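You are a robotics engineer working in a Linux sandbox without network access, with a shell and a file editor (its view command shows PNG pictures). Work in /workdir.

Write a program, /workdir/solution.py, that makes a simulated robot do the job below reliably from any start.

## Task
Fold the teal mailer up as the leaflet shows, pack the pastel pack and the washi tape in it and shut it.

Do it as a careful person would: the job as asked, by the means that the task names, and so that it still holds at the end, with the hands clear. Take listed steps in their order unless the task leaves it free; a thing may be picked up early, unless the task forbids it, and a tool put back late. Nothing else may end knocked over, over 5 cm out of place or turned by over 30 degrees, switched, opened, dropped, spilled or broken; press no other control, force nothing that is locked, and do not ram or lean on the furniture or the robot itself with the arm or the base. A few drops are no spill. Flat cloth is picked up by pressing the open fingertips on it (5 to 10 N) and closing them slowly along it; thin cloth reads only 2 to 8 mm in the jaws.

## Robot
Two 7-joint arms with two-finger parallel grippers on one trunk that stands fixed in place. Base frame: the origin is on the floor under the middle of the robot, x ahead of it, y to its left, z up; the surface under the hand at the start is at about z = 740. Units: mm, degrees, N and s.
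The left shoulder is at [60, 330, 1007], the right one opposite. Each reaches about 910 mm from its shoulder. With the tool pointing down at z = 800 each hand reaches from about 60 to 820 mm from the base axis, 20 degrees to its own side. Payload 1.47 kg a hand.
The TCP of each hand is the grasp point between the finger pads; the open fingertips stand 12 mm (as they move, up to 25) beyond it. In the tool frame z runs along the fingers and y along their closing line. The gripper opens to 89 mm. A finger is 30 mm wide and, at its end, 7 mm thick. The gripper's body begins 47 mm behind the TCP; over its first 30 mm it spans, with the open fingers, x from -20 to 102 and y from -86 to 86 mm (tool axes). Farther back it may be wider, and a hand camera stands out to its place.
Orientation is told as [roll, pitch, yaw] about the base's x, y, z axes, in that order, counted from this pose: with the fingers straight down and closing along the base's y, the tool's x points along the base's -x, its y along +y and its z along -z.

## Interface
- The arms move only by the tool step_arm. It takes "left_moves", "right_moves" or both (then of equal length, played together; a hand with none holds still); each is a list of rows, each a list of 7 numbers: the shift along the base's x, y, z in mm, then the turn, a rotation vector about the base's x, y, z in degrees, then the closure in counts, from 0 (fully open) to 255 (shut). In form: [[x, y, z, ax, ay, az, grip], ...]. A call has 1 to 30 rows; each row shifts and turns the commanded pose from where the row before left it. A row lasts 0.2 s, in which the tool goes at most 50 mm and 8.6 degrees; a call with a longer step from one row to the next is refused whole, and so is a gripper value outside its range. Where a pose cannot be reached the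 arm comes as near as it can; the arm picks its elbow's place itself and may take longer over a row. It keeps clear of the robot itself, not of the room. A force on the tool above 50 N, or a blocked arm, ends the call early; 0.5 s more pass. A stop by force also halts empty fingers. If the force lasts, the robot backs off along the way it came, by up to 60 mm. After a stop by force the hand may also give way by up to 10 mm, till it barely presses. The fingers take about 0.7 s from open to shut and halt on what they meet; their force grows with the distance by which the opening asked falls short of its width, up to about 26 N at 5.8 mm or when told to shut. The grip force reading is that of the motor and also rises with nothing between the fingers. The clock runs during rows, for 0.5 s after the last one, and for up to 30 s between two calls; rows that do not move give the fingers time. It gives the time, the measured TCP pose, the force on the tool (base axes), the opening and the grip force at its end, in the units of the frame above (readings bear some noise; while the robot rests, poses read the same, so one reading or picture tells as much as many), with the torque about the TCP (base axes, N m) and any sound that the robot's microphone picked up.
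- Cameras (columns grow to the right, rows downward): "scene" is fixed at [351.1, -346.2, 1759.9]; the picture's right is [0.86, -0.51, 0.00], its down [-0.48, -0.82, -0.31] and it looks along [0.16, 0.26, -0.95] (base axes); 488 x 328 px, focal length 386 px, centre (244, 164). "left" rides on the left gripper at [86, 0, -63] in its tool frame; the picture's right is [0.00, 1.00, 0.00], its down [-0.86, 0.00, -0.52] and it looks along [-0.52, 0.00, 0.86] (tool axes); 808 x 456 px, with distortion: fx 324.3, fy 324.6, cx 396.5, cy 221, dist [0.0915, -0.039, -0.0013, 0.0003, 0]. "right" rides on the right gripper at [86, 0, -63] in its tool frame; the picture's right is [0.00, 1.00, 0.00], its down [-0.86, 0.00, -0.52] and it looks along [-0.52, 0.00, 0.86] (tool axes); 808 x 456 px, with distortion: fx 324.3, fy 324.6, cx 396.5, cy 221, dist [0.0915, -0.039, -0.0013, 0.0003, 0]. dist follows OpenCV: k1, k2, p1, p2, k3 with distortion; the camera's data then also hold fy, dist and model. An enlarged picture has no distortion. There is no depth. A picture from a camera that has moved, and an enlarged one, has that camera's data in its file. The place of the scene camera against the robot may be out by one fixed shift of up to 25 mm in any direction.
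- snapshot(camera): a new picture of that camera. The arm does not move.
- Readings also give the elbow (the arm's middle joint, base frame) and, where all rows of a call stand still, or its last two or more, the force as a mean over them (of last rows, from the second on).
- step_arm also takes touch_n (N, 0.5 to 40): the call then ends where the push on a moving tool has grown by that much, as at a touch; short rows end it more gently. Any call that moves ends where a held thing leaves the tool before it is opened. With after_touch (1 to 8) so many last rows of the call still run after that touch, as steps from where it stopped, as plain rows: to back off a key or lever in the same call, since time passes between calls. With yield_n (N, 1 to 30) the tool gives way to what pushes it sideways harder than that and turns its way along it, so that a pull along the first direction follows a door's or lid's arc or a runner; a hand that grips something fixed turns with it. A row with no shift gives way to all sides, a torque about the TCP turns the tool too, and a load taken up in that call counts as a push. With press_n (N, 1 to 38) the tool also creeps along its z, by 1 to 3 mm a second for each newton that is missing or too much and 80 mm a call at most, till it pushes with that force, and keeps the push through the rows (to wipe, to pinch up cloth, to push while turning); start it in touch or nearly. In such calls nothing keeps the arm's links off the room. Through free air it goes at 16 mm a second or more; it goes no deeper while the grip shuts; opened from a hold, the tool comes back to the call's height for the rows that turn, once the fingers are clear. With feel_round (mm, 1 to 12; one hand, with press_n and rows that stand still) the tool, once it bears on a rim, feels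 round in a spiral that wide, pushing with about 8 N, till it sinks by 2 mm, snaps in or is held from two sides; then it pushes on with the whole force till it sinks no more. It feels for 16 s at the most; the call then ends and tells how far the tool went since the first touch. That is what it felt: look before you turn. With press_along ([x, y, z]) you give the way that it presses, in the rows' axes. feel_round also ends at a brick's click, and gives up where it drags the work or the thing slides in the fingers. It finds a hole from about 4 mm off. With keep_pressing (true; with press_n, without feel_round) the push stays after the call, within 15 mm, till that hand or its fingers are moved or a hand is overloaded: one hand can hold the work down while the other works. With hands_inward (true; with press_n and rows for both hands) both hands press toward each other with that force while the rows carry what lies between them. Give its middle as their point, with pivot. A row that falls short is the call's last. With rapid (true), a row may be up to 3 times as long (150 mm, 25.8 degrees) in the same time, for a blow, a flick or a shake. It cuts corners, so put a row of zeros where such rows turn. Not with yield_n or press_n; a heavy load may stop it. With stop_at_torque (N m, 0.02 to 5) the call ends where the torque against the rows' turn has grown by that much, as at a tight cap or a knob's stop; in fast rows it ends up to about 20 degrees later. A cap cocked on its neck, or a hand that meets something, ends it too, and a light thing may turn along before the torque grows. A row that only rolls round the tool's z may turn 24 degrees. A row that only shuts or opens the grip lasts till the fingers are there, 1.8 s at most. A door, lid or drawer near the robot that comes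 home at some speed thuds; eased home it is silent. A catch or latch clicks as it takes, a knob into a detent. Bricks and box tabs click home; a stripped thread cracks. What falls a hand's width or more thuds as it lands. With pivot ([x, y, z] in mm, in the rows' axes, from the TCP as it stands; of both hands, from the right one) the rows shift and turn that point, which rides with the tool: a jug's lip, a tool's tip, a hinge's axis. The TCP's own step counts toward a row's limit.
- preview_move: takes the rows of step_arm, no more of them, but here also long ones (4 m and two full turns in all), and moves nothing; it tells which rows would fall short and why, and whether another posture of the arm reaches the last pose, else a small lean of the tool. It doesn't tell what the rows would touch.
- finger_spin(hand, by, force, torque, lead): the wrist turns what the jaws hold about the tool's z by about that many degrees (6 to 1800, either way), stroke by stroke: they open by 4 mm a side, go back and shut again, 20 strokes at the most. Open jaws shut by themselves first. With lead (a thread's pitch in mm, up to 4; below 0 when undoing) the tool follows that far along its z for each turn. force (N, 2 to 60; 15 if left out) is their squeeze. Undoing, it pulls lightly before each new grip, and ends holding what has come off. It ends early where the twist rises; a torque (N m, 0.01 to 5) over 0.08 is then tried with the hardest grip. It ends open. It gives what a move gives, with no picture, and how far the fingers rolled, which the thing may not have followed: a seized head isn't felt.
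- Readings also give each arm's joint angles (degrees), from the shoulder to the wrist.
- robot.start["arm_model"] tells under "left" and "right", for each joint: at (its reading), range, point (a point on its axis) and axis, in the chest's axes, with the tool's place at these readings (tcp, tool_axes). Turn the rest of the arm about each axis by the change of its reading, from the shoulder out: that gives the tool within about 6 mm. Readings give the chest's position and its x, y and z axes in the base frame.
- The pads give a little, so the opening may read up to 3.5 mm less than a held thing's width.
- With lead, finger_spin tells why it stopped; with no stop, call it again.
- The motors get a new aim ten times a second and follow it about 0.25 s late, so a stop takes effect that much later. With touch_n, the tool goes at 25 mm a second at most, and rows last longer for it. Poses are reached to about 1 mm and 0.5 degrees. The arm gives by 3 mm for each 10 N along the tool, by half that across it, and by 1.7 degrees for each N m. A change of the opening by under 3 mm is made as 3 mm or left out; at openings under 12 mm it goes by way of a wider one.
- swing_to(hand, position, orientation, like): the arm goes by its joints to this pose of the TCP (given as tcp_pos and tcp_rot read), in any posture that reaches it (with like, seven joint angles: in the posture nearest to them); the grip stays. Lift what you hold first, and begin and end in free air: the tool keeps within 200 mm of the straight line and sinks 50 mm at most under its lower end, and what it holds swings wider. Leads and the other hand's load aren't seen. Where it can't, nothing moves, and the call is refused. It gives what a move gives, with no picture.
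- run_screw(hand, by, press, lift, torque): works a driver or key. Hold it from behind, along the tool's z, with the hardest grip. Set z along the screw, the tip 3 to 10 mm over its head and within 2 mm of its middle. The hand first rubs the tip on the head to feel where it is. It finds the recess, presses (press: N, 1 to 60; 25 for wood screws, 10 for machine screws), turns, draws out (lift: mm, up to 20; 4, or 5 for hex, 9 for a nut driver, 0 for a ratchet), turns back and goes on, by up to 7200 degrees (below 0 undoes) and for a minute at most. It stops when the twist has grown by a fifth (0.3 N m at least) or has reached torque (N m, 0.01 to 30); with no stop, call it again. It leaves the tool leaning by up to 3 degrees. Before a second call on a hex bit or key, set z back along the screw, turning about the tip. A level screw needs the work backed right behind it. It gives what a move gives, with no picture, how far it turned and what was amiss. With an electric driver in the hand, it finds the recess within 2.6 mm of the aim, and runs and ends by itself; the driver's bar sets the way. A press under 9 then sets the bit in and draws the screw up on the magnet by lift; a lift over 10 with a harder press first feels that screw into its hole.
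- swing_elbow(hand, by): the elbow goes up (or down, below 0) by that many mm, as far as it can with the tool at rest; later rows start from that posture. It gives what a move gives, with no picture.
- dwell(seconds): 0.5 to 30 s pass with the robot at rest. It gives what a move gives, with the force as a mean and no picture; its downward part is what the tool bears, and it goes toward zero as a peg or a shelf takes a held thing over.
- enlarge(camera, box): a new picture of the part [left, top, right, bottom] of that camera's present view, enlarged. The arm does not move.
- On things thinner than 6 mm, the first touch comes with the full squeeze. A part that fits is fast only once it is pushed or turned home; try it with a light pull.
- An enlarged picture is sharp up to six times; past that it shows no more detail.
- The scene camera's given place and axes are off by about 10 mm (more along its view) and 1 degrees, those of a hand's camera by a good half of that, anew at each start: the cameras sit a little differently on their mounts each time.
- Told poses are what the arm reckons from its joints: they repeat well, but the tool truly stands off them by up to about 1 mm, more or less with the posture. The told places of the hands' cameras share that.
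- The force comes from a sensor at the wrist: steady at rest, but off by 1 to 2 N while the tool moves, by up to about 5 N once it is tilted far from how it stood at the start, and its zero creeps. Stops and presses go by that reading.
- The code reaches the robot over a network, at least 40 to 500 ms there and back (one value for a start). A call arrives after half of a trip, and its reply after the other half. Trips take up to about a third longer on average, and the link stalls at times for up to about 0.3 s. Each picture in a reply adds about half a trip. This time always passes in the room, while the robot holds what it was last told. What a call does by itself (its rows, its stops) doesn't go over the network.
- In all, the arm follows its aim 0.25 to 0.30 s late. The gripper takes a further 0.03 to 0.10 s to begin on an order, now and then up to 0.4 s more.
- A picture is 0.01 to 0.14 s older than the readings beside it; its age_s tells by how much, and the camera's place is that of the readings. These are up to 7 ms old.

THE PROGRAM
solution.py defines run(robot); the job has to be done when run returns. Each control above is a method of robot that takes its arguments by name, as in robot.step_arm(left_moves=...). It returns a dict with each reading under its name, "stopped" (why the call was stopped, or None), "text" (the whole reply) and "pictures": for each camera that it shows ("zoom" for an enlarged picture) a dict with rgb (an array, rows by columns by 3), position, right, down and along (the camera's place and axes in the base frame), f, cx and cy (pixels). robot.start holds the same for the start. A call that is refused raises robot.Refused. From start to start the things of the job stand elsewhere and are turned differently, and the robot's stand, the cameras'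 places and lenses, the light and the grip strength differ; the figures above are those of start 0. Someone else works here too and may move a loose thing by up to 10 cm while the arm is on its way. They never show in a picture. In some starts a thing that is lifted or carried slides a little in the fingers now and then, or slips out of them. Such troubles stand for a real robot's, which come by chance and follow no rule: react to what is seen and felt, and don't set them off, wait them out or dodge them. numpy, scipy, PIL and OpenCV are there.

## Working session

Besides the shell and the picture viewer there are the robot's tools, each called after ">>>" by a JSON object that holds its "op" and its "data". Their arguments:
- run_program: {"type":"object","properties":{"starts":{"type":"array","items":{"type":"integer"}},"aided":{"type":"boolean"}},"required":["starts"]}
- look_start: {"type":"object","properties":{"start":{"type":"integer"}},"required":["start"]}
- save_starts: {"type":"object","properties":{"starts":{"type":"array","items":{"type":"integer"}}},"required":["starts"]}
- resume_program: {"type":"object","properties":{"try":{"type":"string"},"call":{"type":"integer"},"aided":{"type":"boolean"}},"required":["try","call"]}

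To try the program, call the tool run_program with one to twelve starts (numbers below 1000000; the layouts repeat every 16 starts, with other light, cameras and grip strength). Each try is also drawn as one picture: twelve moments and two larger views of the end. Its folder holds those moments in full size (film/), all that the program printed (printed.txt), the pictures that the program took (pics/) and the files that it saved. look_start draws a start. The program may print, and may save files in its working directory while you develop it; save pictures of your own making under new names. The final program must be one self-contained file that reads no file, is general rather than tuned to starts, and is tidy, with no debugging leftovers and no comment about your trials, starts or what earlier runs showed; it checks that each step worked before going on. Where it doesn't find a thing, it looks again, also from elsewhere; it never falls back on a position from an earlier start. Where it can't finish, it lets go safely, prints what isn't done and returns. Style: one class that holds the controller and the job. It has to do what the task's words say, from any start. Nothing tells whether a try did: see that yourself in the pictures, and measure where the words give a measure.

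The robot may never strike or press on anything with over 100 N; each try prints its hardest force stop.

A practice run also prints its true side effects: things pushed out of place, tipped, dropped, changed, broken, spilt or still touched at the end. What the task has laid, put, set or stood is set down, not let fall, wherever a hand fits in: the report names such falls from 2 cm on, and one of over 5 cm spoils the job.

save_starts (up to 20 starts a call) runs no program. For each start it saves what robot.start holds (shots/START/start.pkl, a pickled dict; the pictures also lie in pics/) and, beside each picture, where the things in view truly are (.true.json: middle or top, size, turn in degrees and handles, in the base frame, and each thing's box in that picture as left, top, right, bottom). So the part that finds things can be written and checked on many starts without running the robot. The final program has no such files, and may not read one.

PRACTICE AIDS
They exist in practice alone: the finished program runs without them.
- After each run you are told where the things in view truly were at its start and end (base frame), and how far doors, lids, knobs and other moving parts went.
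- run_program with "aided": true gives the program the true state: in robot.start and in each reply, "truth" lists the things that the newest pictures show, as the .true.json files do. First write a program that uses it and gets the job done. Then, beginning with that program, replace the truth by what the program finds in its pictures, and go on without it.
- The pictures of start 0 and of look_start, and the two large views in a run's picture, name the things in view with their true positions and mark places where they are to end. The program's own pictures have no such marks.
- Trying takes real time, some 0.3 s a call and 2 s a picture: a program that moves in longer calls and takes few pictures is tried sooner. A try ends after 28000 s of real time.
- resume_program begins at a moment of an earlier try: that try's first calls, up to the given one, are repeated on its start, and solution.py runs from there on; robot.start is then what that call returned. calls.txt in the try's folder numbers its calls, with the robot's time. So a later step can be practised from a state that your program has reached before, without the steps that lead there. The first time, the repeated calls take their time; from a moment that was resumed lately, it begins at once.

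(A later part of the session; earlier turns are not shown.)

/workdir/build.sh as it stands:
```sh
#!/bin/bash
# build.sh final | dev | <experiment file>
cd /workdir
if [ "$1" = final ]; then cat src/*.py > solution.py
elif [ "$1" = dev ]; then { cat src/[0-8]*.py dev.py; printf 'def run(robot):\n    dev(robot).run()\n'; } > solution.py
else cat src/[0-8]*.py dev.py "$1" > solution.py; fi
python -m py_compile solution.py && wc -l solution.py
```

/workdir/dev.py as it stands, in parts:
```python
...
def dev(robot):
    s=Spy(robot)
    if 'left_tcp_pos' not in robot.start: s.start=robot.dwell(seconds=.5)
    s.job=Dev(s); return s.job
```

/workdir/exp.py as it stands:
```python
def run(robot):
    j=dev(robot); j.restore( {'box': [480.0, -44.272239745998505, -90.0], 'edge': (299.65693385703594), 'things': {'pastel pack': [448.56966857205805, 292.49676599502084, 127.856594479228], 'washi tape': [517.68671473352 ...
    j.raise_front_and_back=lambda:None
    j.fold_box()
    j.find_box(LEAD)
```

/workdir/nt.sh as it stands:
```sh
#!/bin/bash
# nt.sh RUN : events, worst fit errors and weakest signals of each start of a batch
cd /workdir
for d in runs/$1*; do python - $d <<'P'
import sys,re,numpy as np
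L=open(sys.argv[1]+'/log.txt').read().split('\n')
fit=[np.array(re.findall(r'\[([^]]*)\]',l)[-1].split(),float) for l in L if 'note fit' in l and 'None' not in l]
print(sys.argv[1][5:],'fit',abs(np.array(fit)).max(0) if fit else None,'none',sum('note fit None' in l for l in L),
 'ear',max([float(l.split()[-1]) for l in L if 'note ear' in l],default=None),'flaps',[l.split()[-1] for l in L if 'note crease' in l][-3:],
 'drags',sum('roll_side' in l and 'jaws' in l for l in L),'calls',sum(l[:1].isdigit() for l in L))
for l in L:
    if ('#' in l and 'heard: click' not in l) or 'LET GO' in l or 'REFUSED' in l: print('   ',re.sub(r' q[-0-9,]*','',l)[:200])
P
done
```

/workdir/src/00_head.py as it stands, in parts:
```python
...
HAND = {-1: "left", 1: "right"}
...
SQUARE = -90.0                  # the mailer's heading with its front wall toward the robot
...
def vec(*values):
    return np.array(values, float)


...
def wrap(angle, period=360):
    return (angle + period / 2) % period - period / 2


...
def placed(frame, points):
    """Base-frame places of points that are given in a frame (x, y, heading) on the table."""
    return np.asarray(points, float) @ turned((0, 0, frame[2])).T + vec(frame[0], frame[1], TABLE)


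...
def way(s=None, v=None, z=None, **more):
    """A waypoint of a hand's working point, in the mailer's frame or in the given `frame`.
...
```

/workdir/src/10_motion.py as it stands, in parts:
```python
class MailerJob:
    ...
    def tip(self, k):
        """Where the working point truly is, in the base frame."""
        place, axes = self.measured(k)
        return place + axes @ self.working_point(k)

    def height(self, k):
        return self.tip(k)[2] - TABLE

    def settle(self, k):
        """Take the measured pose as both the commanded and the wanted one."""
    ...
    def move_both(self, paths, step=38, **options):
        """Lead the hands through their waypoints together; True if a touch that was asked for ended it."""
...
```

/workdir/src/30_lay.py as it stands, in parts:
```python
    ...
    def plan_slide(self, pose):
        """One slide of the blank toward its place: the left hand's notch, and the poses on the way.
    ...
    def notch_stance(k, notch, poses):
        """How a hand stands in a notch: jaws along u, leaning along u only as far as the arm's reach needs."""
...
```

>>> {"op": "run_program", "data": {"starts": [79,80,81,82,83,84], "aided": true}}

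```text
start 79: the program ran to its end; ended at 633 s after 315 calls; force stops 1, the hardest at 50 N; side effects: none; picture: runs/069_start79/film.png
truly, at the start (base frame, mm): teal mailer middle [588.0, 35.0, 741.0], turned 157.0 degrees; pastel pack middle [541.0, 246.0, 749.0], turned -2.0 degrees; teal mailer inside top [586.0, 31.0, 743.0], turned 157.0 degrees; washi tape middle [465.0, -354.0, 749.0], turned -114.0 degrees; teal mailer front wall middle [624.0, 120.0, 741.0], turned to 0.0 degrees (shut 90.0, open 0.0); teal mailer right front ear middle [511.0, 167.0, 741.0], turned to -0.0 degrees (shut 90.0, open 0.0); teal mailer left front ear middle [736.0, 71.0, 741.0], turned to -0.0 degrees (shut 90.0, open 0.0); teal mailer right outer wall middle [468.0, 86.0, 741.0], turned to 0.0 degrees (shut 90.0, open 0.0); teal mailer right wall top middle [436.0, 100.0, 741.0], turned to 0.0 degrees (shut 90.0, open 0.0); teal mailer tuck flap middle [480.0, -215.0, 741.0], turned to -0.0 degrees (shut 90.0, open 0.0); teal mailer right inner wall middle [405.0, 113.0, 741.0], turned to 0.0 degrees (shut 90.0, open 0.0); teal mailer right lid wing middle [413.0, -92.0, 741.0], turned to 0.0 degrees (shut 90.0, open 0.0); teal mailer lid middle [515.0, -135.0, 741.0], turned to 0.0 degrees (shut 90.0, open 0.0); teal mailer left outer wall middle [707.0, -17.0, 741.0], turned to 0.0 degrees (shut 90.0, open 0.0); teal mailer left wall top middle [739.0, -30.0, 741.0], turned to 0.0 degrees (shut 90.0, open 0.0); teal mailer back wall middle [551.0, -51.0, 741.0], turned to -0.0 degrees (shut 90.0, open 0.0)
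truly, at the end (base frame, mm): teal mailer middle [481.0, -43.0, 741.0], turned -90.0 degrees; pastel pack middle [484.0, 10.0, 752.0], turned -91.0 degrees; teal mailer inside top [485.0, -43.0, 743.0], turned -90.0 degrees; washi tape middle [471.0, -62.0, 752.0], turned -84.0 degrees; teal mailer left wall top middle [480.0, 52.0, 805.0], turned to 89.7 degrees (shut 90.0, open 0.0); teal mailer left lid wing middle [481.0, 44.0, 779.0], turned to 89.1 degrees (shut 90.0, open 0.0); teal mailer left outer wall middle [480.0, 56.0, 773.0], turned to 89.6 degrees (shut 90.0, open 0.0); teal mailer left inner wall middle [480.0, 48.0, 774.0], turned to 89.6 degrees (shut 90.0, open 0.0); teal mailer right wall top middle [481.0, -138.0, 804.0], turned to 92.2 degrees (shut 90.0, open 0.0); teal mailer front wall middle [419.0, -43.0, 773.0], turned to 89.3 degrees (shut 90.0, open 0.0); teal mailer tuck flap middle [422.0, -43.0, 772.0], turned to 88.3 degrees (shut 90.0, open 0.0); teal mailer lid middle [481.0, -43.0, 802.0], turned to 91.3 degrees (shut 90.0, open 0.0); teal mailer right outer wall middle [481.0, -141.0, 773.0], turned to 89.6 degrees (shut 90.0, open 0.0); teal mailer right lid wing middle [482.0, -130.0, 779.0], turned to 90.9 degrees (shut 90.0, open 0.0); teal mailer right inner wall middle [481.0, -134.0, 773.0], turned to 87.2 degrees (shut 90.0, open 0.0); teal mailer back wall middle [542.0, -43.0, 773.0], turned to 90.9 degrees (shut 90.0, open 0.0)
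truly, parts that move: teal mailer front wall turns from 90 (shut) to 0 (open) degrees: 0 at the start, -31.6 to 120.3 on the way, 89.3 at the end; teal mailer right front ear turns from 90 (shut) to 0 (open) degrees: -0 at the start, -0 to 156.4 on the way, 89.5 at the end; teal mailer left front ear turns from 90 (shut) to 0 (open) degrees: -0 at the start, -0 to 154.9 on the way, 89.5 at the end; teal mailer right outer wall turns from 90 (shut) to 0 (open) degrees: 0 at the start, -0.8 to 90.6 on the way, 89.6 at the end; teal mailer right wall top turns from 90 (shut) to 0 (open) degrees: 0 at the start, 0 to 98.8 on the way, 92.2 at the end; teal mailer tuck flap turns from 90 (shut) to 0 (open) degrees: -0 at the start, -0 to 131.9 on the way, 88.3 at the end; teal mailer right inner wall turns from 90 (shut) to 0 (open) degrees: 0 at the start, 0 to 109.8 on the way, 87.2 at the end; teal mailer right lid wing turns from 90 (shut) to 0 (open) degrees: 0 at the start, 0 to 159.1 on the way, 90.9 at the end
Trying again: stopped in row 19 (right hand): the force on the tool passed its limit at 50 N (the readings are from after the stop); the commanded pose is now the measured one.
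Trying again: stopped in row 5 (left hand): the held thing left the tool; the commanded pose is now the measured one.
The mailer is folded, packed and shut.

start 80: the program ran to its end; ended at 545 s after 245 calls; force stops 0; side effects: none; picture: runs/069_start80/film.png
truly, at the start (base frame, mm): teal mailer middle [539.0, 27.0, 741.0], turned -146.0 degrees; pastel pack middle [450.0, 292.0, 749.0], turned 127.0 degrees; teal mailer inside top [541.0, 24.0, 743.0], turned -146.0 degrees; washi tape middle [521.0, -371.0, 749.0], turned -74.0 degrees; teal mailer front wall middle [487.0, 103.0, 741.0], turned to 0.0 degrees (shut 90.0, open 0.0); teal mailer right inner wall middle [374.0, -85.0, 741.0], turned to 0.0 degrees (shut 90.0, open 0.0); teal mailer right wall top middle [403.0, -66.0, 741.0], turned to 0.0 degrees (shut 90.0, open 0.0); teal mailer right front ear middle [386.0, 34.0, 741.0], turned to -0.0 degrees (shut 90.0, open 0.0); teal mailer left front ear middle [588.0, 172.0, 741.0], turned to -0.0 degrees (shut 90.0, open 0.0); teal mailer right outer wall middle [431.0, -46.0, 741.0], turned to 0.0 degrees (shut 90.0, open 0.0); teal mailer right back ear middle [489.0, -118.0, 741.0], turned to 0.0 degrees (shut 90.0, open 0.0); teal mailer right lid wing middle [552.0, -189.0, 741.0], turned to 0.0 degrees (shut 90.0, open 0.0); teal mailer left outer wall middle [646.0, 100.0, 741.0], turned to 0.0 degrees (shut 90.0, open 0.0); teal mailer left wall top middle [675.0, 120.0, 741.0], turned to 0.0 degrees (shut 90.0, open 0.0); teal mailer back wall middle [591.0, -50.0, 741.0], turned to -0.0 degrees (shut 90.0, open 0.0); teal mailer left inner wall middle [703.0, 139.0, 741.0], turned to 0.0 degrees (shut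 90.0, open 0.0)
truly, at the end (base frame, mm): teal mailer middle [481.0, -46.0, 741.0], turned -91.0 degrees; pastel pack middle [483.0, 7.0, 752.0], turned 87.0 degrees; teal mailer inside top [485.0, -46.0, 743.0], turned -91.0 degrees; washi tape middle [471.0, -63.0, 752.0], turned -47.0 degrees; teal mailer left wall top middle [483.0, 50.0, 805.0], turned to 89.8 degrees (shut 90.0, open 0.0); teal mailer left lid wing middle [483.0, 42.0, 779.0], turned to 89.1 degrees (shut 90.0, open 0.0); teal mailer left outer wall middle [483.0, 53.0, 773.0], turned to 89.6 degrees (shut 90.0, open 0.0); teal mailer left inner wall middle [483.0, 46.0, 774.0], turned to 89.5 degrees (shut 90.0, open 0.0); teal mailer right wall top middle [478.0, -141.0, 805.0], turned to 86.5 degrees (shut 90.0, open 0.0); teal mailer front wall middle [419.0, -44.0, 773.0], turned to 89.4 degrees (shut 90.0, open 0.0); teal mailer tuck flap middle [422.0, -44.0, 772.0], turned to 88.2 degrees (shut 90.0, open 0.0); teal mailer lid middle [481.0, -46.0, 802.0], turned to 91.4 degrees (shut 90.0, open 0.0); teal mailer right outer wall middle [478.0, -144.0, 773.0], turned to 89.6 degrees (shut 90.0, open 0.0); teal mailer right lid wing middle [479.0, -132.0, 779.0], turned to 91.9 degrees (shut 90.0, open 0.0); teal mailer right inner wall middle [478.0, -137.0, 774.0], turned to 92.8 degrees (shut 90.0, open 0.0); teal mailer back wall middle [542.0, -47.0, 773.0], turned to 90.8 degrees (shut 90.0, open 0.0)
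truly, parts that move: teal mailer front wall turns from 90 (shut) to 0 (open) degrees: 0 at the start, -32.3 to 118.8 on the way, 89.4 at the end; teal mailer right inner wall turns from 90 (shut) to 0 (open) degrees: 0 at the start, 0 to 110.3 on the way, 92.8 at the end; teal mailer right wall top turns from 90 (shut) to 0 (open) degrees: 0 at the start, 0 to 91.1 on the way, 86.5 at the end; teal mailer right front ear turns from 90 (shut) to 0 (open) degrees: -0 at the start, -0 to 152 on the way, 89.5 at the end; teal mailer left front ear turns from 90 (shut) to 0 (open) degrees: -0 at the start, -0 to 157.4 on the way, 89.5 at the end; teal mailer right outer wall turns from 90 (shut) to 0 (open) degrees: 0 at the start, -0.3 to 91.4 on the way, 89.6 at the end; teal mailer right back ear turns from 90 (shut) to 0 (open) degrees: 0 at the start, -0.1 to 151.4 on the way, 89.6 at the end; teal mailer right lid wing turns from 90 (shut) to 0 (open) degrees: 0 at the start, 0 to 160.3 on the way, 91.9 at the end
The mailer is folded, packed and shut.

start 81: the program ran to its end; ended at 597 s after 273 calls; force stops 1, the hardest at 50 N; side effects: none; picture: runs/069_start81/film.png
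truly, at the start (base frame, mm): teal mailer middle [590.0, 5.0, 741.0], turned -155.0 degrees; pastel pack middle [549.0, 251.0, 749.0], turned -122.0 degrees; teal mailer inside top [592.0, 1.0, 743.0], turned -155.0 degrees; washi tape middle [471.0, -342.0, 749.0], turned -107.0 degrees; teal mailer left front ear middle [661.0, 140.0, 741.0], turned to -0.0 degrees (shut 90.0, open 0.0); teal mailer front wall middle [550.0, 88.0, 741.0], turned to 0.0 degrees (shut 90.0, open 0.0); teal mailer left outer wall middle [708.0, 60.0, 741.0], turned to 0.0 degrees (shut 90.0, open 0.0); teal mailer right inner wall middle [410.0, -80.0, 741.0], turned to 0.0 degrees (shut 90.0, open 0.0); teal mailer left wall top middle [739.0, 75.0, 741.0], turned to 0.0 degrees (shut 90.0, open 0.0); teal mailer right back ear middle [518.0, -131.0, 741.0], turned to 0.0 degrees (shut 90.0, open 0.0); teal mailer right wall top middle [441.0, -66.0, 741.0], turned to 0.0 degrees (shut 90.0, open 0.0); teal mailer left inner wall middle [770.0, 90.0, 741.0], turned to 0.0 degrees (shut 90.0, open 0.0); teal mailer right lid wing middle [569.0, -210.0, 741.0], turned to 0.0 degrees (shut 90.0, open 0.0); teal mailer right front ear middle [440.0, 35.0, 741.0], turned to -0.0 degrees (shut 90.0, open 0.0); teal mailer right outer wall middle [472.0, -51.0, 741.0], turned to 0.0 degrees (shut 90.0, open 0.0); teal mailer left back ear middle [740.0, -26.0, 741.0], turned to 0.0 degrees (shut 90.0, open 0.0)
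truly, at the end (base frame, mm): teal mailer middle [476.0, -44.0, 741.0], turned -91.0 degrees; pastel pack middle [478.0, 10.0, 752.0], turned 89.0 degrees; teal mailer inside top [480.0, -44.0, 743.0], turned -91.0 degrees; washi tape middle [459.0, -60.0, 752.0], turned -76.0 degrees; teal mailer left wall top middle [477.0, 51.0, 804.0], turned to 91.7 degrees (shut 90.0, open 0.0); teal mailer left lid wing middle [478.0, 43.0, 779.0], turned to 89.0 degrees (shut 90.0, open 0.0); teal mailer left outer wall middle [477.0, 55.0, 773.0], turned to 89.6 degrees (shut 90.0, open 0.0); teal mailer left inner wall middle [477.0, 48.0, 773.0], turned to 87.7 degrees (shut 90.0, open 0.0); teal mailer right wall top middle [475.0, -139.0, 804.0], turned to 90.8 degrees (shut 90.0, open 0.0); teal mailer front wall middle [414.0, -43.0, 773.0], turned to 89.4 degrees (shut 90.0, open 0.0); teal mailer tuck flap middle [418.0, -43.0, 772.0], turned to 88.1 degrees (shut 90.0, open 0.0); teal mailer lid middle [477.0, -44.0, 802.0], turned to 91.5 degrees (shut 90.0, open 0.0); teal mailer right outer wall middle [475.0, -142.0, 773.0], turned to 89.6 degrees (shut 90.0, open 0.0); teal mailer right lid wing middle [476.0, -131.0, 779.0], turned to 90.3 degrees (shut 90.0, open 0.0); teal mailer right inner wall middle [475.0, -135.0, 773.0], turned to 88.5 degrees (shut 90.0, open 0.0); teal mailer back wall middle [537.0, -44.0, 773.0], turned to 90.7 degrees (shut 90.0, open 0.0)
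truly, parts that move: teal mailer left front ear turns from 90 (shut) to 0 (open) degrees: -0 at the start, -0 to 157.1 on the way, 89.5 at the end; teal mailer front wall turns from 90 (shut) to 0 (open) degrees: 0 at the start, -30.2 to 120.5 on the way, 89.4 at the end; teal mailer left outer wall turns from 90 (shut) to 0 (open) degrees: 0 at the start, -2.7 to 90.6 on the way, 89.6 at the end; teal mailer right inner wall turns from 90 (shut) to 0 (open) degrees: 0 at the start, 0 to 108.4 on the way, 88.5 at the end; teal mailer left wall top turns from 90 (shut) to 0 (open) degrees: 0 at the start, 0 to 99.6 on the way, 91.7 at the end; teal mailer right back ear turns from 90 (shut) to 0 (open) degrees: 0 at the start, 0 to 151.9 on the way, 89.6 at the end; teal mailer right wall top turns from 90 (shut) to 0 (open) degrees: 0 at the start, 0 to 99.4 on the way, 90.8 at the end; teal mailer left inner wall turns from 90 (shut) to 0 (open) degrees: 0 at the start, 0 to 109.6 on the way, 87.7 at the end
Trying again: stopped in row 20 (right hand): the force on the tool passed its limit at 50 N (the readings are from after the stop); the commanded pose is now the measured one.
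The mailer is folded, packed and shut.

start 82: the program ran to its end; ended at 568 s after 262 calls; force stops 0; side effects: none; picture: runs/069_start82/film.png
truly, at the start (base frame, mm): teal mailer middle [463.0, 90.0, 742.0], turned -70.0 degrees; pastel pack middle [485.0, 320.0, 749.0], turned -125.0 degrees; teal mailer inside top [467.0, 91.0, 743.0], turned -70.0 degrees; washi tape middle [495.0, -315.0, 749.0], turned -71.0 degrees; teal mailer left outer wall middle [418.0, 212.0, 742.0], turned to -0.0 degrees (shut 90.0, open 0.0); teal mailer left wall top middle [405.0, 244.0, 742.0], turned to 0.0 degrees (shut 90.0, open 0.0); teal mailer left front ear middle [334.0, 173.0, 742.0], turned to -0.0 degrees (shut 90.0, open 0.0); teal mailer left inner wall middle [393.0, 277.0, 742.0], turned to 0.0 degrees (shut 90.0, open 0.0); teal mailer left back ear middle [506.0, 237.0, 742.0], turned to 0.0 degrees (shut 90.0, open 0.0); teal mailer right front ear middle [420.0, -57.0, 742.0], turned to -0.0 degrees (shut 90.0, open 0.0); teal mailer right inner wall middle [533.0, -97.0, 742.0], turned to 0.0 degrees (shut 90.0, open 0.0); teal mailer front wall middle [376.0, 58.0, 742.0], turned to -0.0 degrees (shut 90.0, open 0.0); teal mailer back wall middle [550.0, 123.0, 742.0], turned to -0.0 degrees (shut 90.0, open 0.0); teal mailer right wall top middle [521.0, -64.0, 742.0], turned to 0.0 degrees (shut 90.0, open 0.0); teal mailer right outer wall middle [508.0, -32.0, 742.0], turned to -0.0 degrees (shut 90.0, open 0.0); teal mailer left lid wing middle [598.0, 258.0, 742.0], turned to 0.0 degrees (shut 90.0, open 0.0)
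truly, at the end (base frame, mm): teal mailer middle [478.0, -43.0, 741.0], turned -90.0 degrees; pastel pack middle [479.0, 9.0, 752.0], turned 90.0 degrees; teal mailer inside top [482.0, -43.0, 743.0], turned -90.0 degrees; washi tape middle [468.0, -62.0, 752.0], turned -42.0 degrees; teal mailer left wall top middle [477.0, 52.0, 805.0], turned to 90.2 degrees (shut 90.0, open 0.0); teal mailer left lid wing middle [478.0, 44.0, 779.0], turned to 89.1 degrees (shut 90.0, open 0.0); teal mailer left outer wall middle [477.0, 56.0, 773.0], turned to 89.6 degrees (shut 90.0, open 0.0); teal mailer left inner wall middle [477.0, 48.0, 773.0], turned to 89.2 degrees (shut 90.0, open 0.0); teal mailer right wall top middle [479.0, -138.0, 804.0], turned to 92.0 degrees (shut 90.0, open 0.0); teal mailer front wall middle [416.0, -43.0, 773.0], turned to 89.4 degrees (shut 90.0, open 0.0); teal mailer tuck flap middle [419.0, -43.0, 772.0], turned to 88.1 degrees (shut 90.0, open 0.0); teal mailer lid middle [479.0, -43.0, 802.0], turned to 91.5 degrees (shut 90.0, open 0.0); teal mailer right outer wall middle [479.0, -141.0, 773.0], turned to 89.6 degrees (shut 90.0, open 0.0); teal mailer right lid wing middle [479.0, -129.0, 779.0], turned to 92.1 degrees (shut 90.0, open 0.0); teal mailer right inner wall middle [479.0, -134.0, 773.0], turned to 87.4 degrees (shut 90.0, open 0.0); teal mailer back wall middle [539.0, -43.0, 773.0], turned to 90.7 degrees (shut 90.0, open 0.0)
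truly, parts that move: teal mailer left outer wall turns from 90 (shut) to 0 (open) degrees: -0 at the start, -2.5 to 90.5 on the way, 89.6 at the end; teal mailer left wall top turns from 90 (shut) to 0 (open) degrees: 0 at the start, 0 to 99.6 on the way, 90.2 at the end; teal mailer left front ear turns from 90 (shut) to 0 (open) degrees: -0 at the start, -0 to 155.6 on the way, 89.5 at the end; teal mailer left inner wall turns from 90 (shut) to 0 (open) degrees: 0 at the start, 0 to 108.9 on the way, 89.2 at the end; teal mailer left back ear turns from 90 (shut) to 0 (open) degrees: 0 at the start, 0 to 149 on the way, 89.5 at the end; teal mailer right front ear turns from 90 (shut) to 0 (open) degrees: -0 at the start, -0 to 154 on the way, 89.5 at the end; teal mailer right inner wall turns from 90 (shut) to 0 (open) degrees: 0 at the start, 0 to 110.2 on the way, 87.4 at the end; teal mailer front wall turns from 90 (shut) to 0 (open) degrees: -0 at the start, -33.6 to 120.3 on the way, 89.4 at the end
The mailer is folded, packed and shut.

start 83: the program ran to its end; ended at 592 s after 260 calls; force stops 0; side effects: none; picture: runs/069_start83/film.png
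truly, at the start (base frame, mm): teal mailer middle [610.0, 40.0, 741.0], turned 162.0 degrees; pastel pack middle [549.0, 288.0, 749.0], turned -2.0 degrees; teal mailer inside top [609.0, 37.0, 743.0], turned 162.0 degrees; washi tape middle [521.0, -327.0, 749.0], turned -58.0 degrees; teal mailer right lid wing middle [447.0, -101.0, 741.0], turned to 0.0 degrees (shut 90.0, open 0.0); teal mailer tuck flap middle [525.0, -218.0, 741.0], turned to -0.0 degrees (shut 90.0, open 0.0); teal mailer lid middle [552.0, -135.0, 741.0], turned to 0.0 degrees (shut 90.0, open 0.0); teal mailer right back ear middle [465.0, -8.0, 741.0], turned to 0.0 degrees (shut 90.0, open 0.0); teal mailer right inner wall middle [421.0, 103.0, 741.0], turned to 0.0 degrees (shut 90.0, open 0.0); teal mailer right wall top middle [453.0, 92.0, 741.0], turned to 0.0 degrees (shut 90.0, open 0.0); teal mailer back wall middle [581.0, -48.0, 741.0], turned to -0.0 degrees (shut 90.0, open 0.0); teal mailer right outer wall middle [487.0, 81.0, 741.0], turned to 0.0 degrees (shut 90.0, open 0.0); teal mailer right front ear middle [522.0, 166.0, 741.0], turned to -0.0 degrees (shut 90.0, open 0.0); teal mailer left lid wing middle [657.0, -170.0, 741.0], turned to 0.0 degrees (shut 90.0, open 0.0); teal mailer front wall middle [639.0, 128.0, 741.0], turned to 0.0 degrees (shut 90.0, open 0.0); teal mailer left back ear middle [698.0, -85.0, 741.0], turned to 0.0 degrees (shut 90.0, open 0.0)
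truly, at the end (base frame, mm): teal mailer middle [480.0, -41.0, 741.0], turned -90.0 degrees; pastel pack middle [480.0, 12.0, 752.0], turned -90.0 degrees; teal mailer inside top [484.0, -41.0, 743.0], turned -90.0 degrees; washi tape middle [470.0, -58.0, 752.0], turned -27.0 degrees; teal mailer left wall top middle [479.0, 54.0, 805.0], turned to 89.9 degrees (shut 90.0, open 0.0); teal mailer left lid wing middle [480.0, 46.0, 779.0], turned to 89.1 degrees (shut 90.0, open 0.0); teal mailer left outer wall middle [479.0, 58.0, 773.0], turned to 89.6 degrees (shut 90.0, open 0.0); teal mailer left inner wall middle [479.0, 50.0, 774.0], turned to 89.4 degrees (shut 90.0, open 0.0); teal mailer right wall top middle [480.0, -136.0, 804.0], turned to 91.3 degrees (shut 90.0, open 0.0); teal mailer front wall middle [418.0, -41.0, 773.0], turned to 89.3 degrees (shut 90.0, open 0.0); teal mailer tuck flap middle [421.0, -41.0, 772.0], turned to 88.3 degrees (shut 90.0, open 0.0); teal mailer lid middle [480.0, -41.0, 802.0], turned to 91.3 degrees (shut 90.0, open 0.0); teal mailer right outer wall middle [480.0, -139.0, 773.0], turned to 89.6 degrees (shut 90.0, open 0.0); teal mailer right lid wing middle [481.0, -128.0, 779.0], turned to 89.9 degrees (shut 90.0, open 0.0); teal mailer right inner wall middle [480.0, -132.0, 773.0], turned to 88.0 degrees (shut 90.0, open 0.0); teal mailer back wall middle [541.0, -41.0, 773.0], turned to 90.9 degrees (shut 90.0, open 0.0)
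truly, parts that move: teal mailer right lid wing turns from 90 (shut) to 0 (open) degrees: 0 at the start, -0.1 to 156.4 on the way, 89.9 at the end; teal mailer tuck flap turns from 90 (shut) to 0 (open) degrees: -0 at the start, -0 to 131.5 on the way, 88.3 at the end; teal mailer lid turns from 90 (shut) to 0 (open) degrees: 0 at the start, -3.9 to 91.3 on the way, 91.3 at the end; teal mailer right back ear turns from 90 (shut) to 0 (open) degrees: 0 at the start, 0 to 153.8 on the way, 89.6 at the end; teal mailer right inner wall turns from 90 (shut) to 0 (open) degrees: 0 at the start, 0 to 109.1 on the way, 88 at the end; teal mailer right wall top turns from 90 (shut) to 0 (open) degrees: 0 at the start, 0 to 99.5 on the way, 91.3 at the end; teal mailer back wall turns from 90 (shut) to 0 (open) degrees: -0 at the start, -0 to 129.4 on the way, 90.9 at the end; teal mailer right outer wall turns from 90 (shut) to 0 (open) degrees: 0 at the start, -0.1 to 90.5 on the way, 89.6 at the end
The mailer is folded, packed and shut.

start 84: the program ran to its end; ended at 638 s after 248 calls; force stops 0; side effects: none; picture: runs/069_start84/film.png
truly, at the start (base frame, mm): teal mailer middle [570.0, 53.0, 741.0], turned -106.0 degrees; pastel pack middle [655.0, 358.0, 749.0], turned 105.0 degrees; teal mailer inside top [574.0, 51.0, 743.0], turned -106.0 degrees; washi tape middle [605.0, -286.0, 749.0], turned -56.0 degrees; teal mailer right inner wall middle [514.0, -139.0, 741.0], turned to 0.0 degrees (shut 90.0, open 0.0); teal mailer right wall top middle [524.0, -106.0, 741.0], turned to 0.0 degrees (shut 90.0, open 0.0); teal mailer right front ear middle [448.0, -39.0, 741.0], turned to -0.0 degrees (shut 90.0, open 0.0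); teal mailer right outer wall middle [534.0, -72.0, 741.0], turned to 0.0 degrees (shut 90.0, open 0.0); teal mailer left front ear middle [517.0, 196.0, 741.0], turned to -0.0 degrees (shut 90.0, open 0.0); teal mailer right back ear middle [624.0, -91.0, 741.0], turned to 0.0 degrees (shut 90.0, open 0.0); teal mailer front wall middle [481.0, 79.0, 741.0], turned to 0.0 degrees (shut 90.0, open 0.0); teal mailer left outer wall middle [607.0, 177.0, 741.0], turned to 0.0 degrees (shut 90.0, open 0.0); teal mailer left wall top middle [617.0, 211.0, 741.0], turned to 0.0 degrees (shut 90.0, open 0.0); teal mailer left inner wall middle [626.0, 244.0, 741.0], turned to 0.0 degrees (shut 90.0, open 0.0); teal mailer back wall middle [660.0, 26.0, 741.0], turned to -0.0 degrees (shut 90.0, open 0.0); teal mailer right lid wing middle [717.0, -105.0, 741.0], turned to 0.0 degrees (shut 90.0, open 0.0)
truly, at the end (base frame, mm): teal mailer middle [476.0, -43.0, 741.0], turned -89.0 degrees; pastel pack middle [478.0, 8.0, 752.0], turned 90.0 degrees; teal mailer inside top [480.0, -43.0, 743.0], turned -89.0 degrees; washi tape middle [465.0, -61.0, 752.0], turned -25.0 degrees; teal mailer left wall top middle [476.0, 52.0, 804.0], turned to 91.5 degrees (shut 90.0, open 0.0); teal mailer left lid wing middle [476.0, 45.0, 779.0], turned to 89.0 degrees (shut 90.0, open 0.0); teal mailer left outer wall middle [475.0, 56.0, 773.0], turned to 89.6 degrees (shut 90.0, open 0.0); teal mailer left inner wall middle [476.0, 49.0, 773.0], turned to 87.9 degrees (shut 90.0, open 0.0); teal mailer right wall top middle [477.0, -138.0, 804.0], turned to 90.6 degrees (shut 90.0, open 0.0); teal mailer front wall middle [415.0, -43.0, 773.0], turned to 89.3 degrees (shut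 90.0, open 0.0); teal mailer tuck flap middle [418.0, -43.0, 772.0], turned to 88.1 degrees (shut 90.0, open 0.0); teal mailer lid middle [477.0, -43.0, 802.0], turned to 91.5 degrees (shut 90.0, open 0.0); teal mailer right outer wall middle [477.0, -141.0, 773.0], turned to 89.6 degrees (shut 90.0, open 0.0); teal mailer right lid wing middle [478.0, -129.0, 779.0], turned to 91.1 degrees (shut 90.0, open 0.0); teal mailer right inner wall middle [477.0, -134.0, 773.0], turned to 88.7 degrees (shut 90.0, open 0.0); teal mailer back wall middle [537.0, -42.0, 773.0], turned to 90.7 degrees (shut 90.0, open 0.0)
truly, parts that move: teal mailer right inner wall turns from 90 (shut) to 0 (open) degrees: 0 at the start, 0 to 109.1 on the way, 88.7 at the end; teal mailer right wall top turns from 90 (shut) to 0 (open) degrees: 0 at the start, 0 to 95 on the way, 90.6 at the end; teal mailer right front ear turns from 90 (shut) to 0 (open) degrees: -0 at the start, -0 to 156 on the way, 89.5 at the end; teal mailer right outer wall turns from 90 (shut) to 0 (open) degrees: 0 at the start, -0.7 to 90.5 on the way, 89.6 at the end; teal mailer left front ear turns from 90 (shut) to 0 (open) degrees: -0 at the start, -0 to 156 on the way, 89.5 at the end; teal mailer right back ear turns from 90 (shut) to 0 (open) degrees: 0 at the start, 0 to 150.7 on the way, 89.5 at the end; teal mailer front wall turns from 90 (shut) to 0 (open) degrees: 0 at the start, -31.9 to 120.7 on the way, 89.3 at the end; teal mailer left outer wall turns from 90 (shut) to 0 (open) degrees: 0 at the start, -1.3 to 90.5 on the way, 89.6 at the end
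The mailer is folded, packed and shut.
```

```bash
cd /workdir && ./nt.sh 069; for r in 79 81; do echo == $r; n=$(grep -n "passed its limit" runs/069_start$r/log.txt | head -1 | cut -d: -f1); sed -n "$((n-14)),$((n+6))p" runs/069_start$r/log.txt | cut -c1-330; done
```

```text
069_start79 fit [1.6 4.1 0.7] none 0 ear -0.86 flaps ['3.42', '1.64', '1.79'] drags 2 calls 273
    59 t112 slide_blank:610<lay_out:550 L -67,-176,-1 F-1.3,-0.5,2.5 w0.0 R 68,182,1 F1.3,-0.4,1.8 w0.0 | d66,7,63 #stopped in row 19 (right hand): the force on the tool passed its limit at 50 N (the read
       note LET GO stopped in row 19 (right hand): the force on the tool passed its limit at 50 N (the readings are from after the stop); the commanded pose is now the measured one
    214 t408 put_in:986<step:1147 L 298,47,19 F0.2,-0.6,-0.3 w0.0 | d-1,-1,-0 pack@-312,68,9/83/0 #stopped in row 5 (left hand): the held thing left the tool; the commanded pose is now the measured one
       note LET GO stopped in row 5 (left hand): the held thing left the tool; the commanded pose is now the measured one
069_start80 fit [2.  1.3 0.6] none 0 ear -0.92 flaps ['3.35', '1.65', '1.56'] drags 2 calls 217
069_start81 fit [1.3 0.9 0.4] none 0 ear -0.83 flaps ['3.21', '3.52', '2.03'] drags 2 calls 240
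    35 t74 slide_blank:610<lay_out:550 L -151,-208,-0 F-0.6,0.1,0.6 w0.0 R 197,148,-0 F-0.4,-0.1,-0.1 w0.0 | d173,-29,57 #stopped in row 20 (right hand): the force on the tool passed its limit at 50 N (th
       note LET GO stopped in row 20 (right hand): the force on the tool passed its limit at 50 N (the readings are from after the stop); the commanded pose is now the measured one
069_start82 fit [0.6 0.8 0.7] none 0 ear -0.96 flaps ['3.01', '2.0', '1.58'] drags 2 calls 236
069_start83 fit [1.9 1.6 0.5] none 0 ear -0.88 flaps ['3.31', '2.88', '1.58'] drags 2 calls 231
069_start84 fit [1.7 0.8 0.6] none 0 ear -0.95 flaps ['3.28', '1.71', '2.21'] drags 2 calls 223
== 79
   note fit [588.4  37.8 156.6] err [ 0.4  2.8 -0.4]
44 t82 slide_blank:606<lay_out:550 L -173,-89,12 F-0.3,0.0,0.0 w0.0 q53,-32,30,-105 R -172,92,12 F0.7,-0.3,-0.1 w0.0 q37,-28,56,-59 | d-1,3,0
45 t85 feel_down:319<slide_blank:607 L -173,-90,-0 F0.2,0.4,0.0 w0.0 q51,-30,29,-107 | d-1,3,0
46 t87 feel_down:319<slide_blank:607 R -172,92,1 F0.3,-0.3,0.1 w0.0 q36,-28,55,-59 | d-1,3,0
47 t89 slide_blank:609<lay_out:550 L -162,-78,-1 F-0.9,-0.4,2.5 w0.0 q52,-29,30,-105 R -161,80,1 F0.8,-1.0,1.5 w0.0 q38,-28,55,-58 | d-1,3,0
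48 t94 slide_blank:610<lay_out:550 L -236,103,-1 F-0.7,-2.4,4.2 w0.0 q75,-27,26,-51 R -122,122,1 F1.1,1.6,3.3 w0.0 q39,-24,44,-83 | d59,115,22
49 t96 slide_blank:612<lay_out:550 L -163,-83,170 F0.3,0.1,0.2 w0.0 q80,-31,57,-35 R -163,84,169 F0.7,-0.3,-0.1 w0.0 q42,-30,64,-79 | d2,1,-1
   note fit [488.8 -39.9 178.7] err [-0.2  4.1 -0.3]
52 t100 slide_blank:600<lay_out:550 L 173,-92,170 F-0.2,0.0,0.0 w0.0 q47,-42,82,-79 R 173,92,169 F0.2,-0.6,-0.1 w0.0 q50,-10,59,-45 | d-0,4,0
   note fit [488.  -40.9 179.1] err [-1.   3.1  0.1]
55 t102 slide_blank:606<lay_out:550 L 175,-92,12 F-0.0,-0.1,0.4 w0.0 q49,-39,63,-84 R 173,90,12 F0.3,-0.2,-0.3 w0.0 q51,-13,24,-48 | d-1,3,-0
56 t104 feel_down:319<slide_blank:607 L 174,-92,-1 F0.1,-0.2,0.3 w0.0 q48,-38,62,-84 | d-1,3,-0
57 t106 feel_down:319<slide_blank:607 R 172,89,0 F0.3,-0.3,0.0 w0.0 q51,-12,22,-49 | d-1,3,-0
58 t108 slide_blank:609<lay_out:550 L 161,-79,-1 F-0.1,-0.1,0.1 w0.0 q51,-38,61,-83 R 161,78,0 F0.4,-0.1,0.1 w0.0 q51,-12,22,-51 | d-1,2,-0
59 t112 slide_blank:610<lay_out:550 L -67,-176,-1 F-1.3,-0.5,2.5 w0.0 q94,-63,37,-33 R 68,182,1 F1.3,-0.4,1.8 w0.0 q37,-19,25,-139 | d66,7,63 #stopped in row 19 (right hand): the force on the tool passed its limit at 50 N (the readings are from after th
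   note LET GO stopped in row 19 (right hand): the force on the tool passed its limit at 50 N (the readings are from after the stop); the commanded pose is now the measured one
60 t113 jaws:312<let_go:339 L -65,-176,-1 F-0.6,0.4,2.5 w9.5 q94,-63,37,-33 | d66,7,63
61 t115 let_go:342<let_go:1139 L -66,-177,280 F-0.0,-0.1,-0.4 w9.9 q134,-121,81,-22 | d66,7,63
62 t116 let_go:343<let_go:1139 L -61,-300,280 F0.1,-0.0,-0.1 w9.9 q133,-134,80,-37 | d66,7,63
63 t117 jaws:312<let_go:339 R 68,182,2 F1.1,0.0,4.9 w9.9 q37,-19,25,-139 | d65,5,63
64 t120 let_go:342<let_go:1139 R 69,183,279 F0.4,-0.6,-0.3 w9.9 q36,-16,76,-129 | d65,5,63
== 81
   note likeness pastel pack 0.92
21 t48 pick:909<set_aside:939 L 74,-232,29 F-0.2,0.1,-0.1 w72.1 q52,-45,43,-44 | d1,-1,-0
22 t51 feel_down:319<pick:910 L 73,-232,9 F0.1,0.2,0.2 w72.1 q50,-42,40,-46 | d1,-1,-0
23 t52 jaws:312<pick:911 L 73,-232,4 F-0.1,0.2,0.3 w50.0 q50,-42,40,-46 | d1,-1,-0
24 t54 set_aside:941<attempt:349 L 83,-257,17 F-0.0,0.3,-0.4 w50.0 q49,-44,41,-48 | d1,-1,-0 pack@-77,-266,22/33/0
25 t56 feel_down:319<set_down:921 L 82,-257,4 F-0.1,-0.2,0.2 w50.0 q49,-43,40,-49 | d1,-1,-0 pack@-77,-265,9/33/0
26 t57 jaws:312<set_down:924 L 82,-257,5 F-0.0,0.0,0.2 w57.2 q49,-43,40,-49 | d1,-1,-0
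27 t58 set_aside:943<attempt:349 L 82,-257,130 F-0.2,0.5,0.0 w57.2 q59,-56,54,-38 | d1,-1,-0
28 t61 slide_blank:600<lay_out:550 L 173,-93,171 F-0.0,0.0,0.3 w0.0 q34,-37,81,-61 R 173,92,170 F-0.0,-0.1,0.1 w0.0 q54,-30,57,-91 | d1,-1,-0
   note fit [ 591.     4.5 -154.6] err [ 1.  -0.5  0.4]
31 t63 slide_blank:606<lay_out:550 L 173,-92,12 F-0.0,0.1,0.2 w0.0 q35,-35,62,-65 R 173,92,12 F-0.4,-0.1,0.0 w0.0 q52,-28,32,-103 | d1,-1,-0
32 t66 feel_down:319<slide_blank:607 L 173,-92,-0 F-0.0,0.0,0.6 w0.0 q35,-34,61,-65 | d1,-1,-0
33 t68 feel_down:319<slide_blank:607 R 172,91,-0 F0.3,-0.1,0.1 w0.0 q51,-26,30,-104 | d1,-1,-0
34 t70 slide_blank:609<lay_out:550 L 160,-80,-0 F0.1,0.4,0.3 w0.0 q37,-34,61,-64 R 160,78,-0 F0.0,-0.4,0.3 w0.0 q51,-25,31,-103 | d1,-1,-0
35 t74 slide_blank:610<lay_out:550 L -151,-208,-0 F-0.6,0.1,0.6 w0.0 q102,-64,27,2 R 197,148,-0 F-0.4,-0.1,-0.1 w0.0 q35,-19,29,-163 | d173,-29,57 #stopped in row 20 (right hand): the force on the tool passed its limit at 50 N (the readings are from after th
   note LET GO stopped in row 20 (right hand): the force on the tool passed its limit at 50 N (the readings are from after the stop); the commanded pose is now the measured one
36 t75 jaws:312<let_go:339 L -150,-208,-0 F0.1,-0.5,2.2 w9.7 q103,-65,27,2 | d174,-27,57
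37 t78 let_go:342<let_go:1139 L -150,-208,279 F0.1,0.4,0.2 w10.0 q154,-134,81,1 | d174,-29,57
38 t79 let_go:343<let_go:1139 L -35,-300,280 F-0.1,0.6,0.2 w10.0 q146,-143,78,-12 | d174,-29,57
39 t80 jaws:312<let_go:339 R 197,148,-0 F0.2,1.0,1.3 w9.7 q35,-19,29,-163 | d172,-32,57
40 t83 let_go:342<let_go:1139 R 196,147,280 F0.4,0.1,-0.1 w10.0 q36,-18,75,-152 | d172,-34,57
```

```bash
cd /workdir && grep -l "passed its limit" runs/*/log.txt | while read f; do grep "passed its limit" $f | grep -v note | sed -E "s#^#${f:5:12} #" | cut -c1-230; done | tail -30; echo; grep -c . /dev/null; grep -h "slide_blank:6[01][0-9]<" runs/06*/log.txt | grep -E "slide_blank:(610|611|612)" | wc -l
```

```text
050_start40/ 36 t81 slide_blank:563<prepare:521 L 3,108,183 F1.9,1.6,-0.7 w0.0 q48,-18,67,-52 R 8,-71,182 F-2.0,2.1,-2.1 w0.0 q59,-33,55,-73 | d1,1,-1 #stopped in row 8 (left hand): the force on the tool passed its limit at 63 N (
050_start45/ 40 t79 slide_blank:563<prepare:521 L -15,-65,185 F-1.5,0.7,-0.9 w0.0 q58,-25,55,-66 R -17,106,181 F-1.9,0.4,-0.1 w0.0 q32,-9,41,-51 | d-5,0,0 #stopped in row 7 (left hand): the force on the tool passed its limit at 58
056_start51/ 128 t320 roll_side:824<step:1091 L 91,-4,22 F0.2,-0.7,0.3 w9.3 q155,-115,53,-111 | d1,3,0 liw=108 lwt=72 #stopped in row 6 (left hand): the force on the tool passed its limit at 50 N (the readings are from after the 
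064_start64/ 223 t478 shut_lid:1045<step:1141 R -2,116,183 F-0.9,-0.4,4.2 w50.9 q44,-17,61,24 | d2,23,-1 tilt5 tf=98 pack@-51,26,18/-180/5 tape@19,11,19/45/5 #stopped in row 17 (right hand): the force on the tool passed its limit 
065_start75/ 57 t124 feel_down:319<slide_blank:614 R 172,-92,-0 F-0.0,-0.1,1.0 w0.0 q131,-119,26,29 | d-0,-1,0 #stopped in row 5 (right hand): the force on the tool passed its limit at 50 N (the readings are from after the
066_start75/ 57 t124  R 229,413,-0 F0.2,-0.2,0.9 w0.0 q131,-119,26,29 | d50,486,6 pack@-329,503,9/-165/0 tape@341,566,9/-36/0 #stopped in row 5 (right hand): the force on the tool passed its limit at 50 N (the readings are from af
066_start75/ 61 t130  R 229,413,-0 F0.4,0.3,0.2 w0.0 q130,-118,26,30 | d50,486,6 #stopped in row 5 (right hand): the force on the tool passed its limit at 50 N (the readings are from after the
066_start75/ 67 t139  R 229,412,-0 F0.3,0.3,0.4 w0.0 q129,-117,27,31 | d50,486,6 #stopped in row 5 (right hand): the force on the tool passed its limit at 50 N (the readings are from after the
066_start75/ 77 t155  R 229,412,-0 F0.5,-0.2,0.6 w0.0 q128,-116,27,32 | d50,486,6 #stopped in row 5 (right hand): the force on the tool passed its limit at 50 N (the readings are from after the
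069_start79/ 59 t112 slide_blank:610<lay_out:550 L -67,-176,-1 F-1.3,-0.5,2.5 w0.0 q94,-63,37,-33 R 68,182,1 F1.3,-0.4,1.8 w0.0 q37,-19,25,-139 | d66,7,63 #stopped in row 19 (right hand): the force on the tool passed its limit at 
069_start81/ 35 t74 slide_blank:610<lay_out:550 L -151,-208,-0 F-0.6,0.1,0.6 w0.0 q102,-64,27,2 R 197,148,-0 F-0.4,-0.1,-0.1 w0.0 q35,-19,29,-163 | d173,-29,57 #stopped in row 20 (right hand): the force on the tool passed its limi

0
70
```

View /workdir/runs/069_start81/film.png

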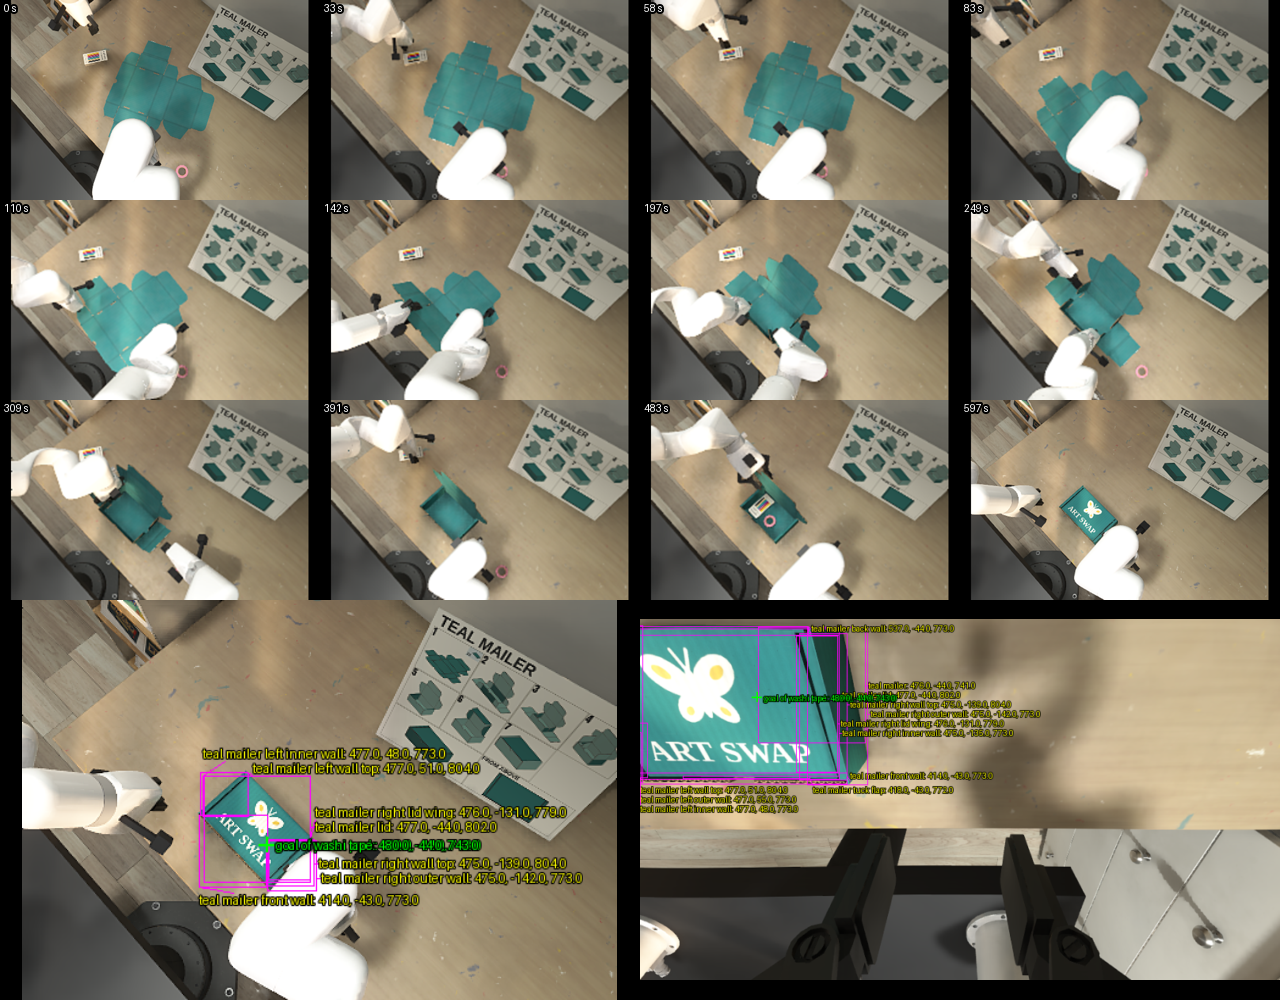

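```bash
cd /workdir && cat mk.sh; grep -m1 -o "'edge': [a-z.0-9(]*" runs/069_start81/states.txt; grep -E "^3[2-5] " runs/069_start81/log.txt | cut -c1-60; cat > e19.py <<'P'
def run(robot):
    j=dev(robot); j.edge=300.0; planned=j.box=vec(591,4.5,-154.6)
    for k in HAND: j.grip[k].update(width=0)
    notch,poses=j.plan_slide(planned)
    stance={k:j.notch_stance(k,-k*notch,poses) for k in HAND}
    for k in HAND:
        j.goal[k][3]=wrap(planned[2]-SQUARE)-k*stance[k]['turn']; j.settle(k)
    print(stance,len(poses),[j.height(k) for k in HAND])
    def in_notch(k,z,frame):
        u,v,_=-k*notch
        return way(k*u,v,z,frame=frame,width=0,**stance[k])
    lv={k:j.height(k)+0.3 for k in HAND}
    for name,dz,step in (('as is',-0.5,38),('slow',-0.5,8),('up',0.7,38),('down',-2,38)):
        out=[]
        for n in range(8):
            P=list(poses[1:]) if n%2==0 else list(poses[-2::-1])
            while P:
                try:
                    j.move_both({k:[in_notch(k,lv[k]+dz,p) for p in P] for k in HAND},step=step); P=[]
                except RuntimeError as e:
                    d=[np.linalg.norm(placed(p,-notch)[:2]-j.tip(1)[:2]) for p in P]; i=int(np.argmin(d))
                    out.append((n,str(e)[11:32],str(e).split('limit')[-1][:9],j.tip(1).round(0).tolist())); P=P[i+1:]
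        print(name,out,flush=True)
P
./build.sh e19.py
```

```text
#!/bin/bash
# mk.sh RUN CALL  < body (methods of j)   -> builds solution.py that restores the state and runs the body
cd /workdir
st=$(grep "^$2 " runs/$1*/states.txt | tail -1 | cut -d'|' -f2-)
{ echo "def run(robot):"; echo "    j=dev(robot); j.restore($st); j.robot.n=$2"; sed 's/^/    /'; } > exp.py
./build.sh exp.py
'edge': (299.9861321547412
32 t66 feel_down:319<slide_blank:607 L 173,-92,-0 F-0.0,0.0,
33 t68 feel_down:319<slide_blank:607 R 172,91,-0 F0.3,-0.1,0
34 t70 slide_blank:609<lay_out:550 L 160,-80,-0 F0.1,0.4,0.3
35 t74 slide_blank:610<lay_out:550 L -151,-208,-0 F-0.6,0.1,
1176 solution.py
```

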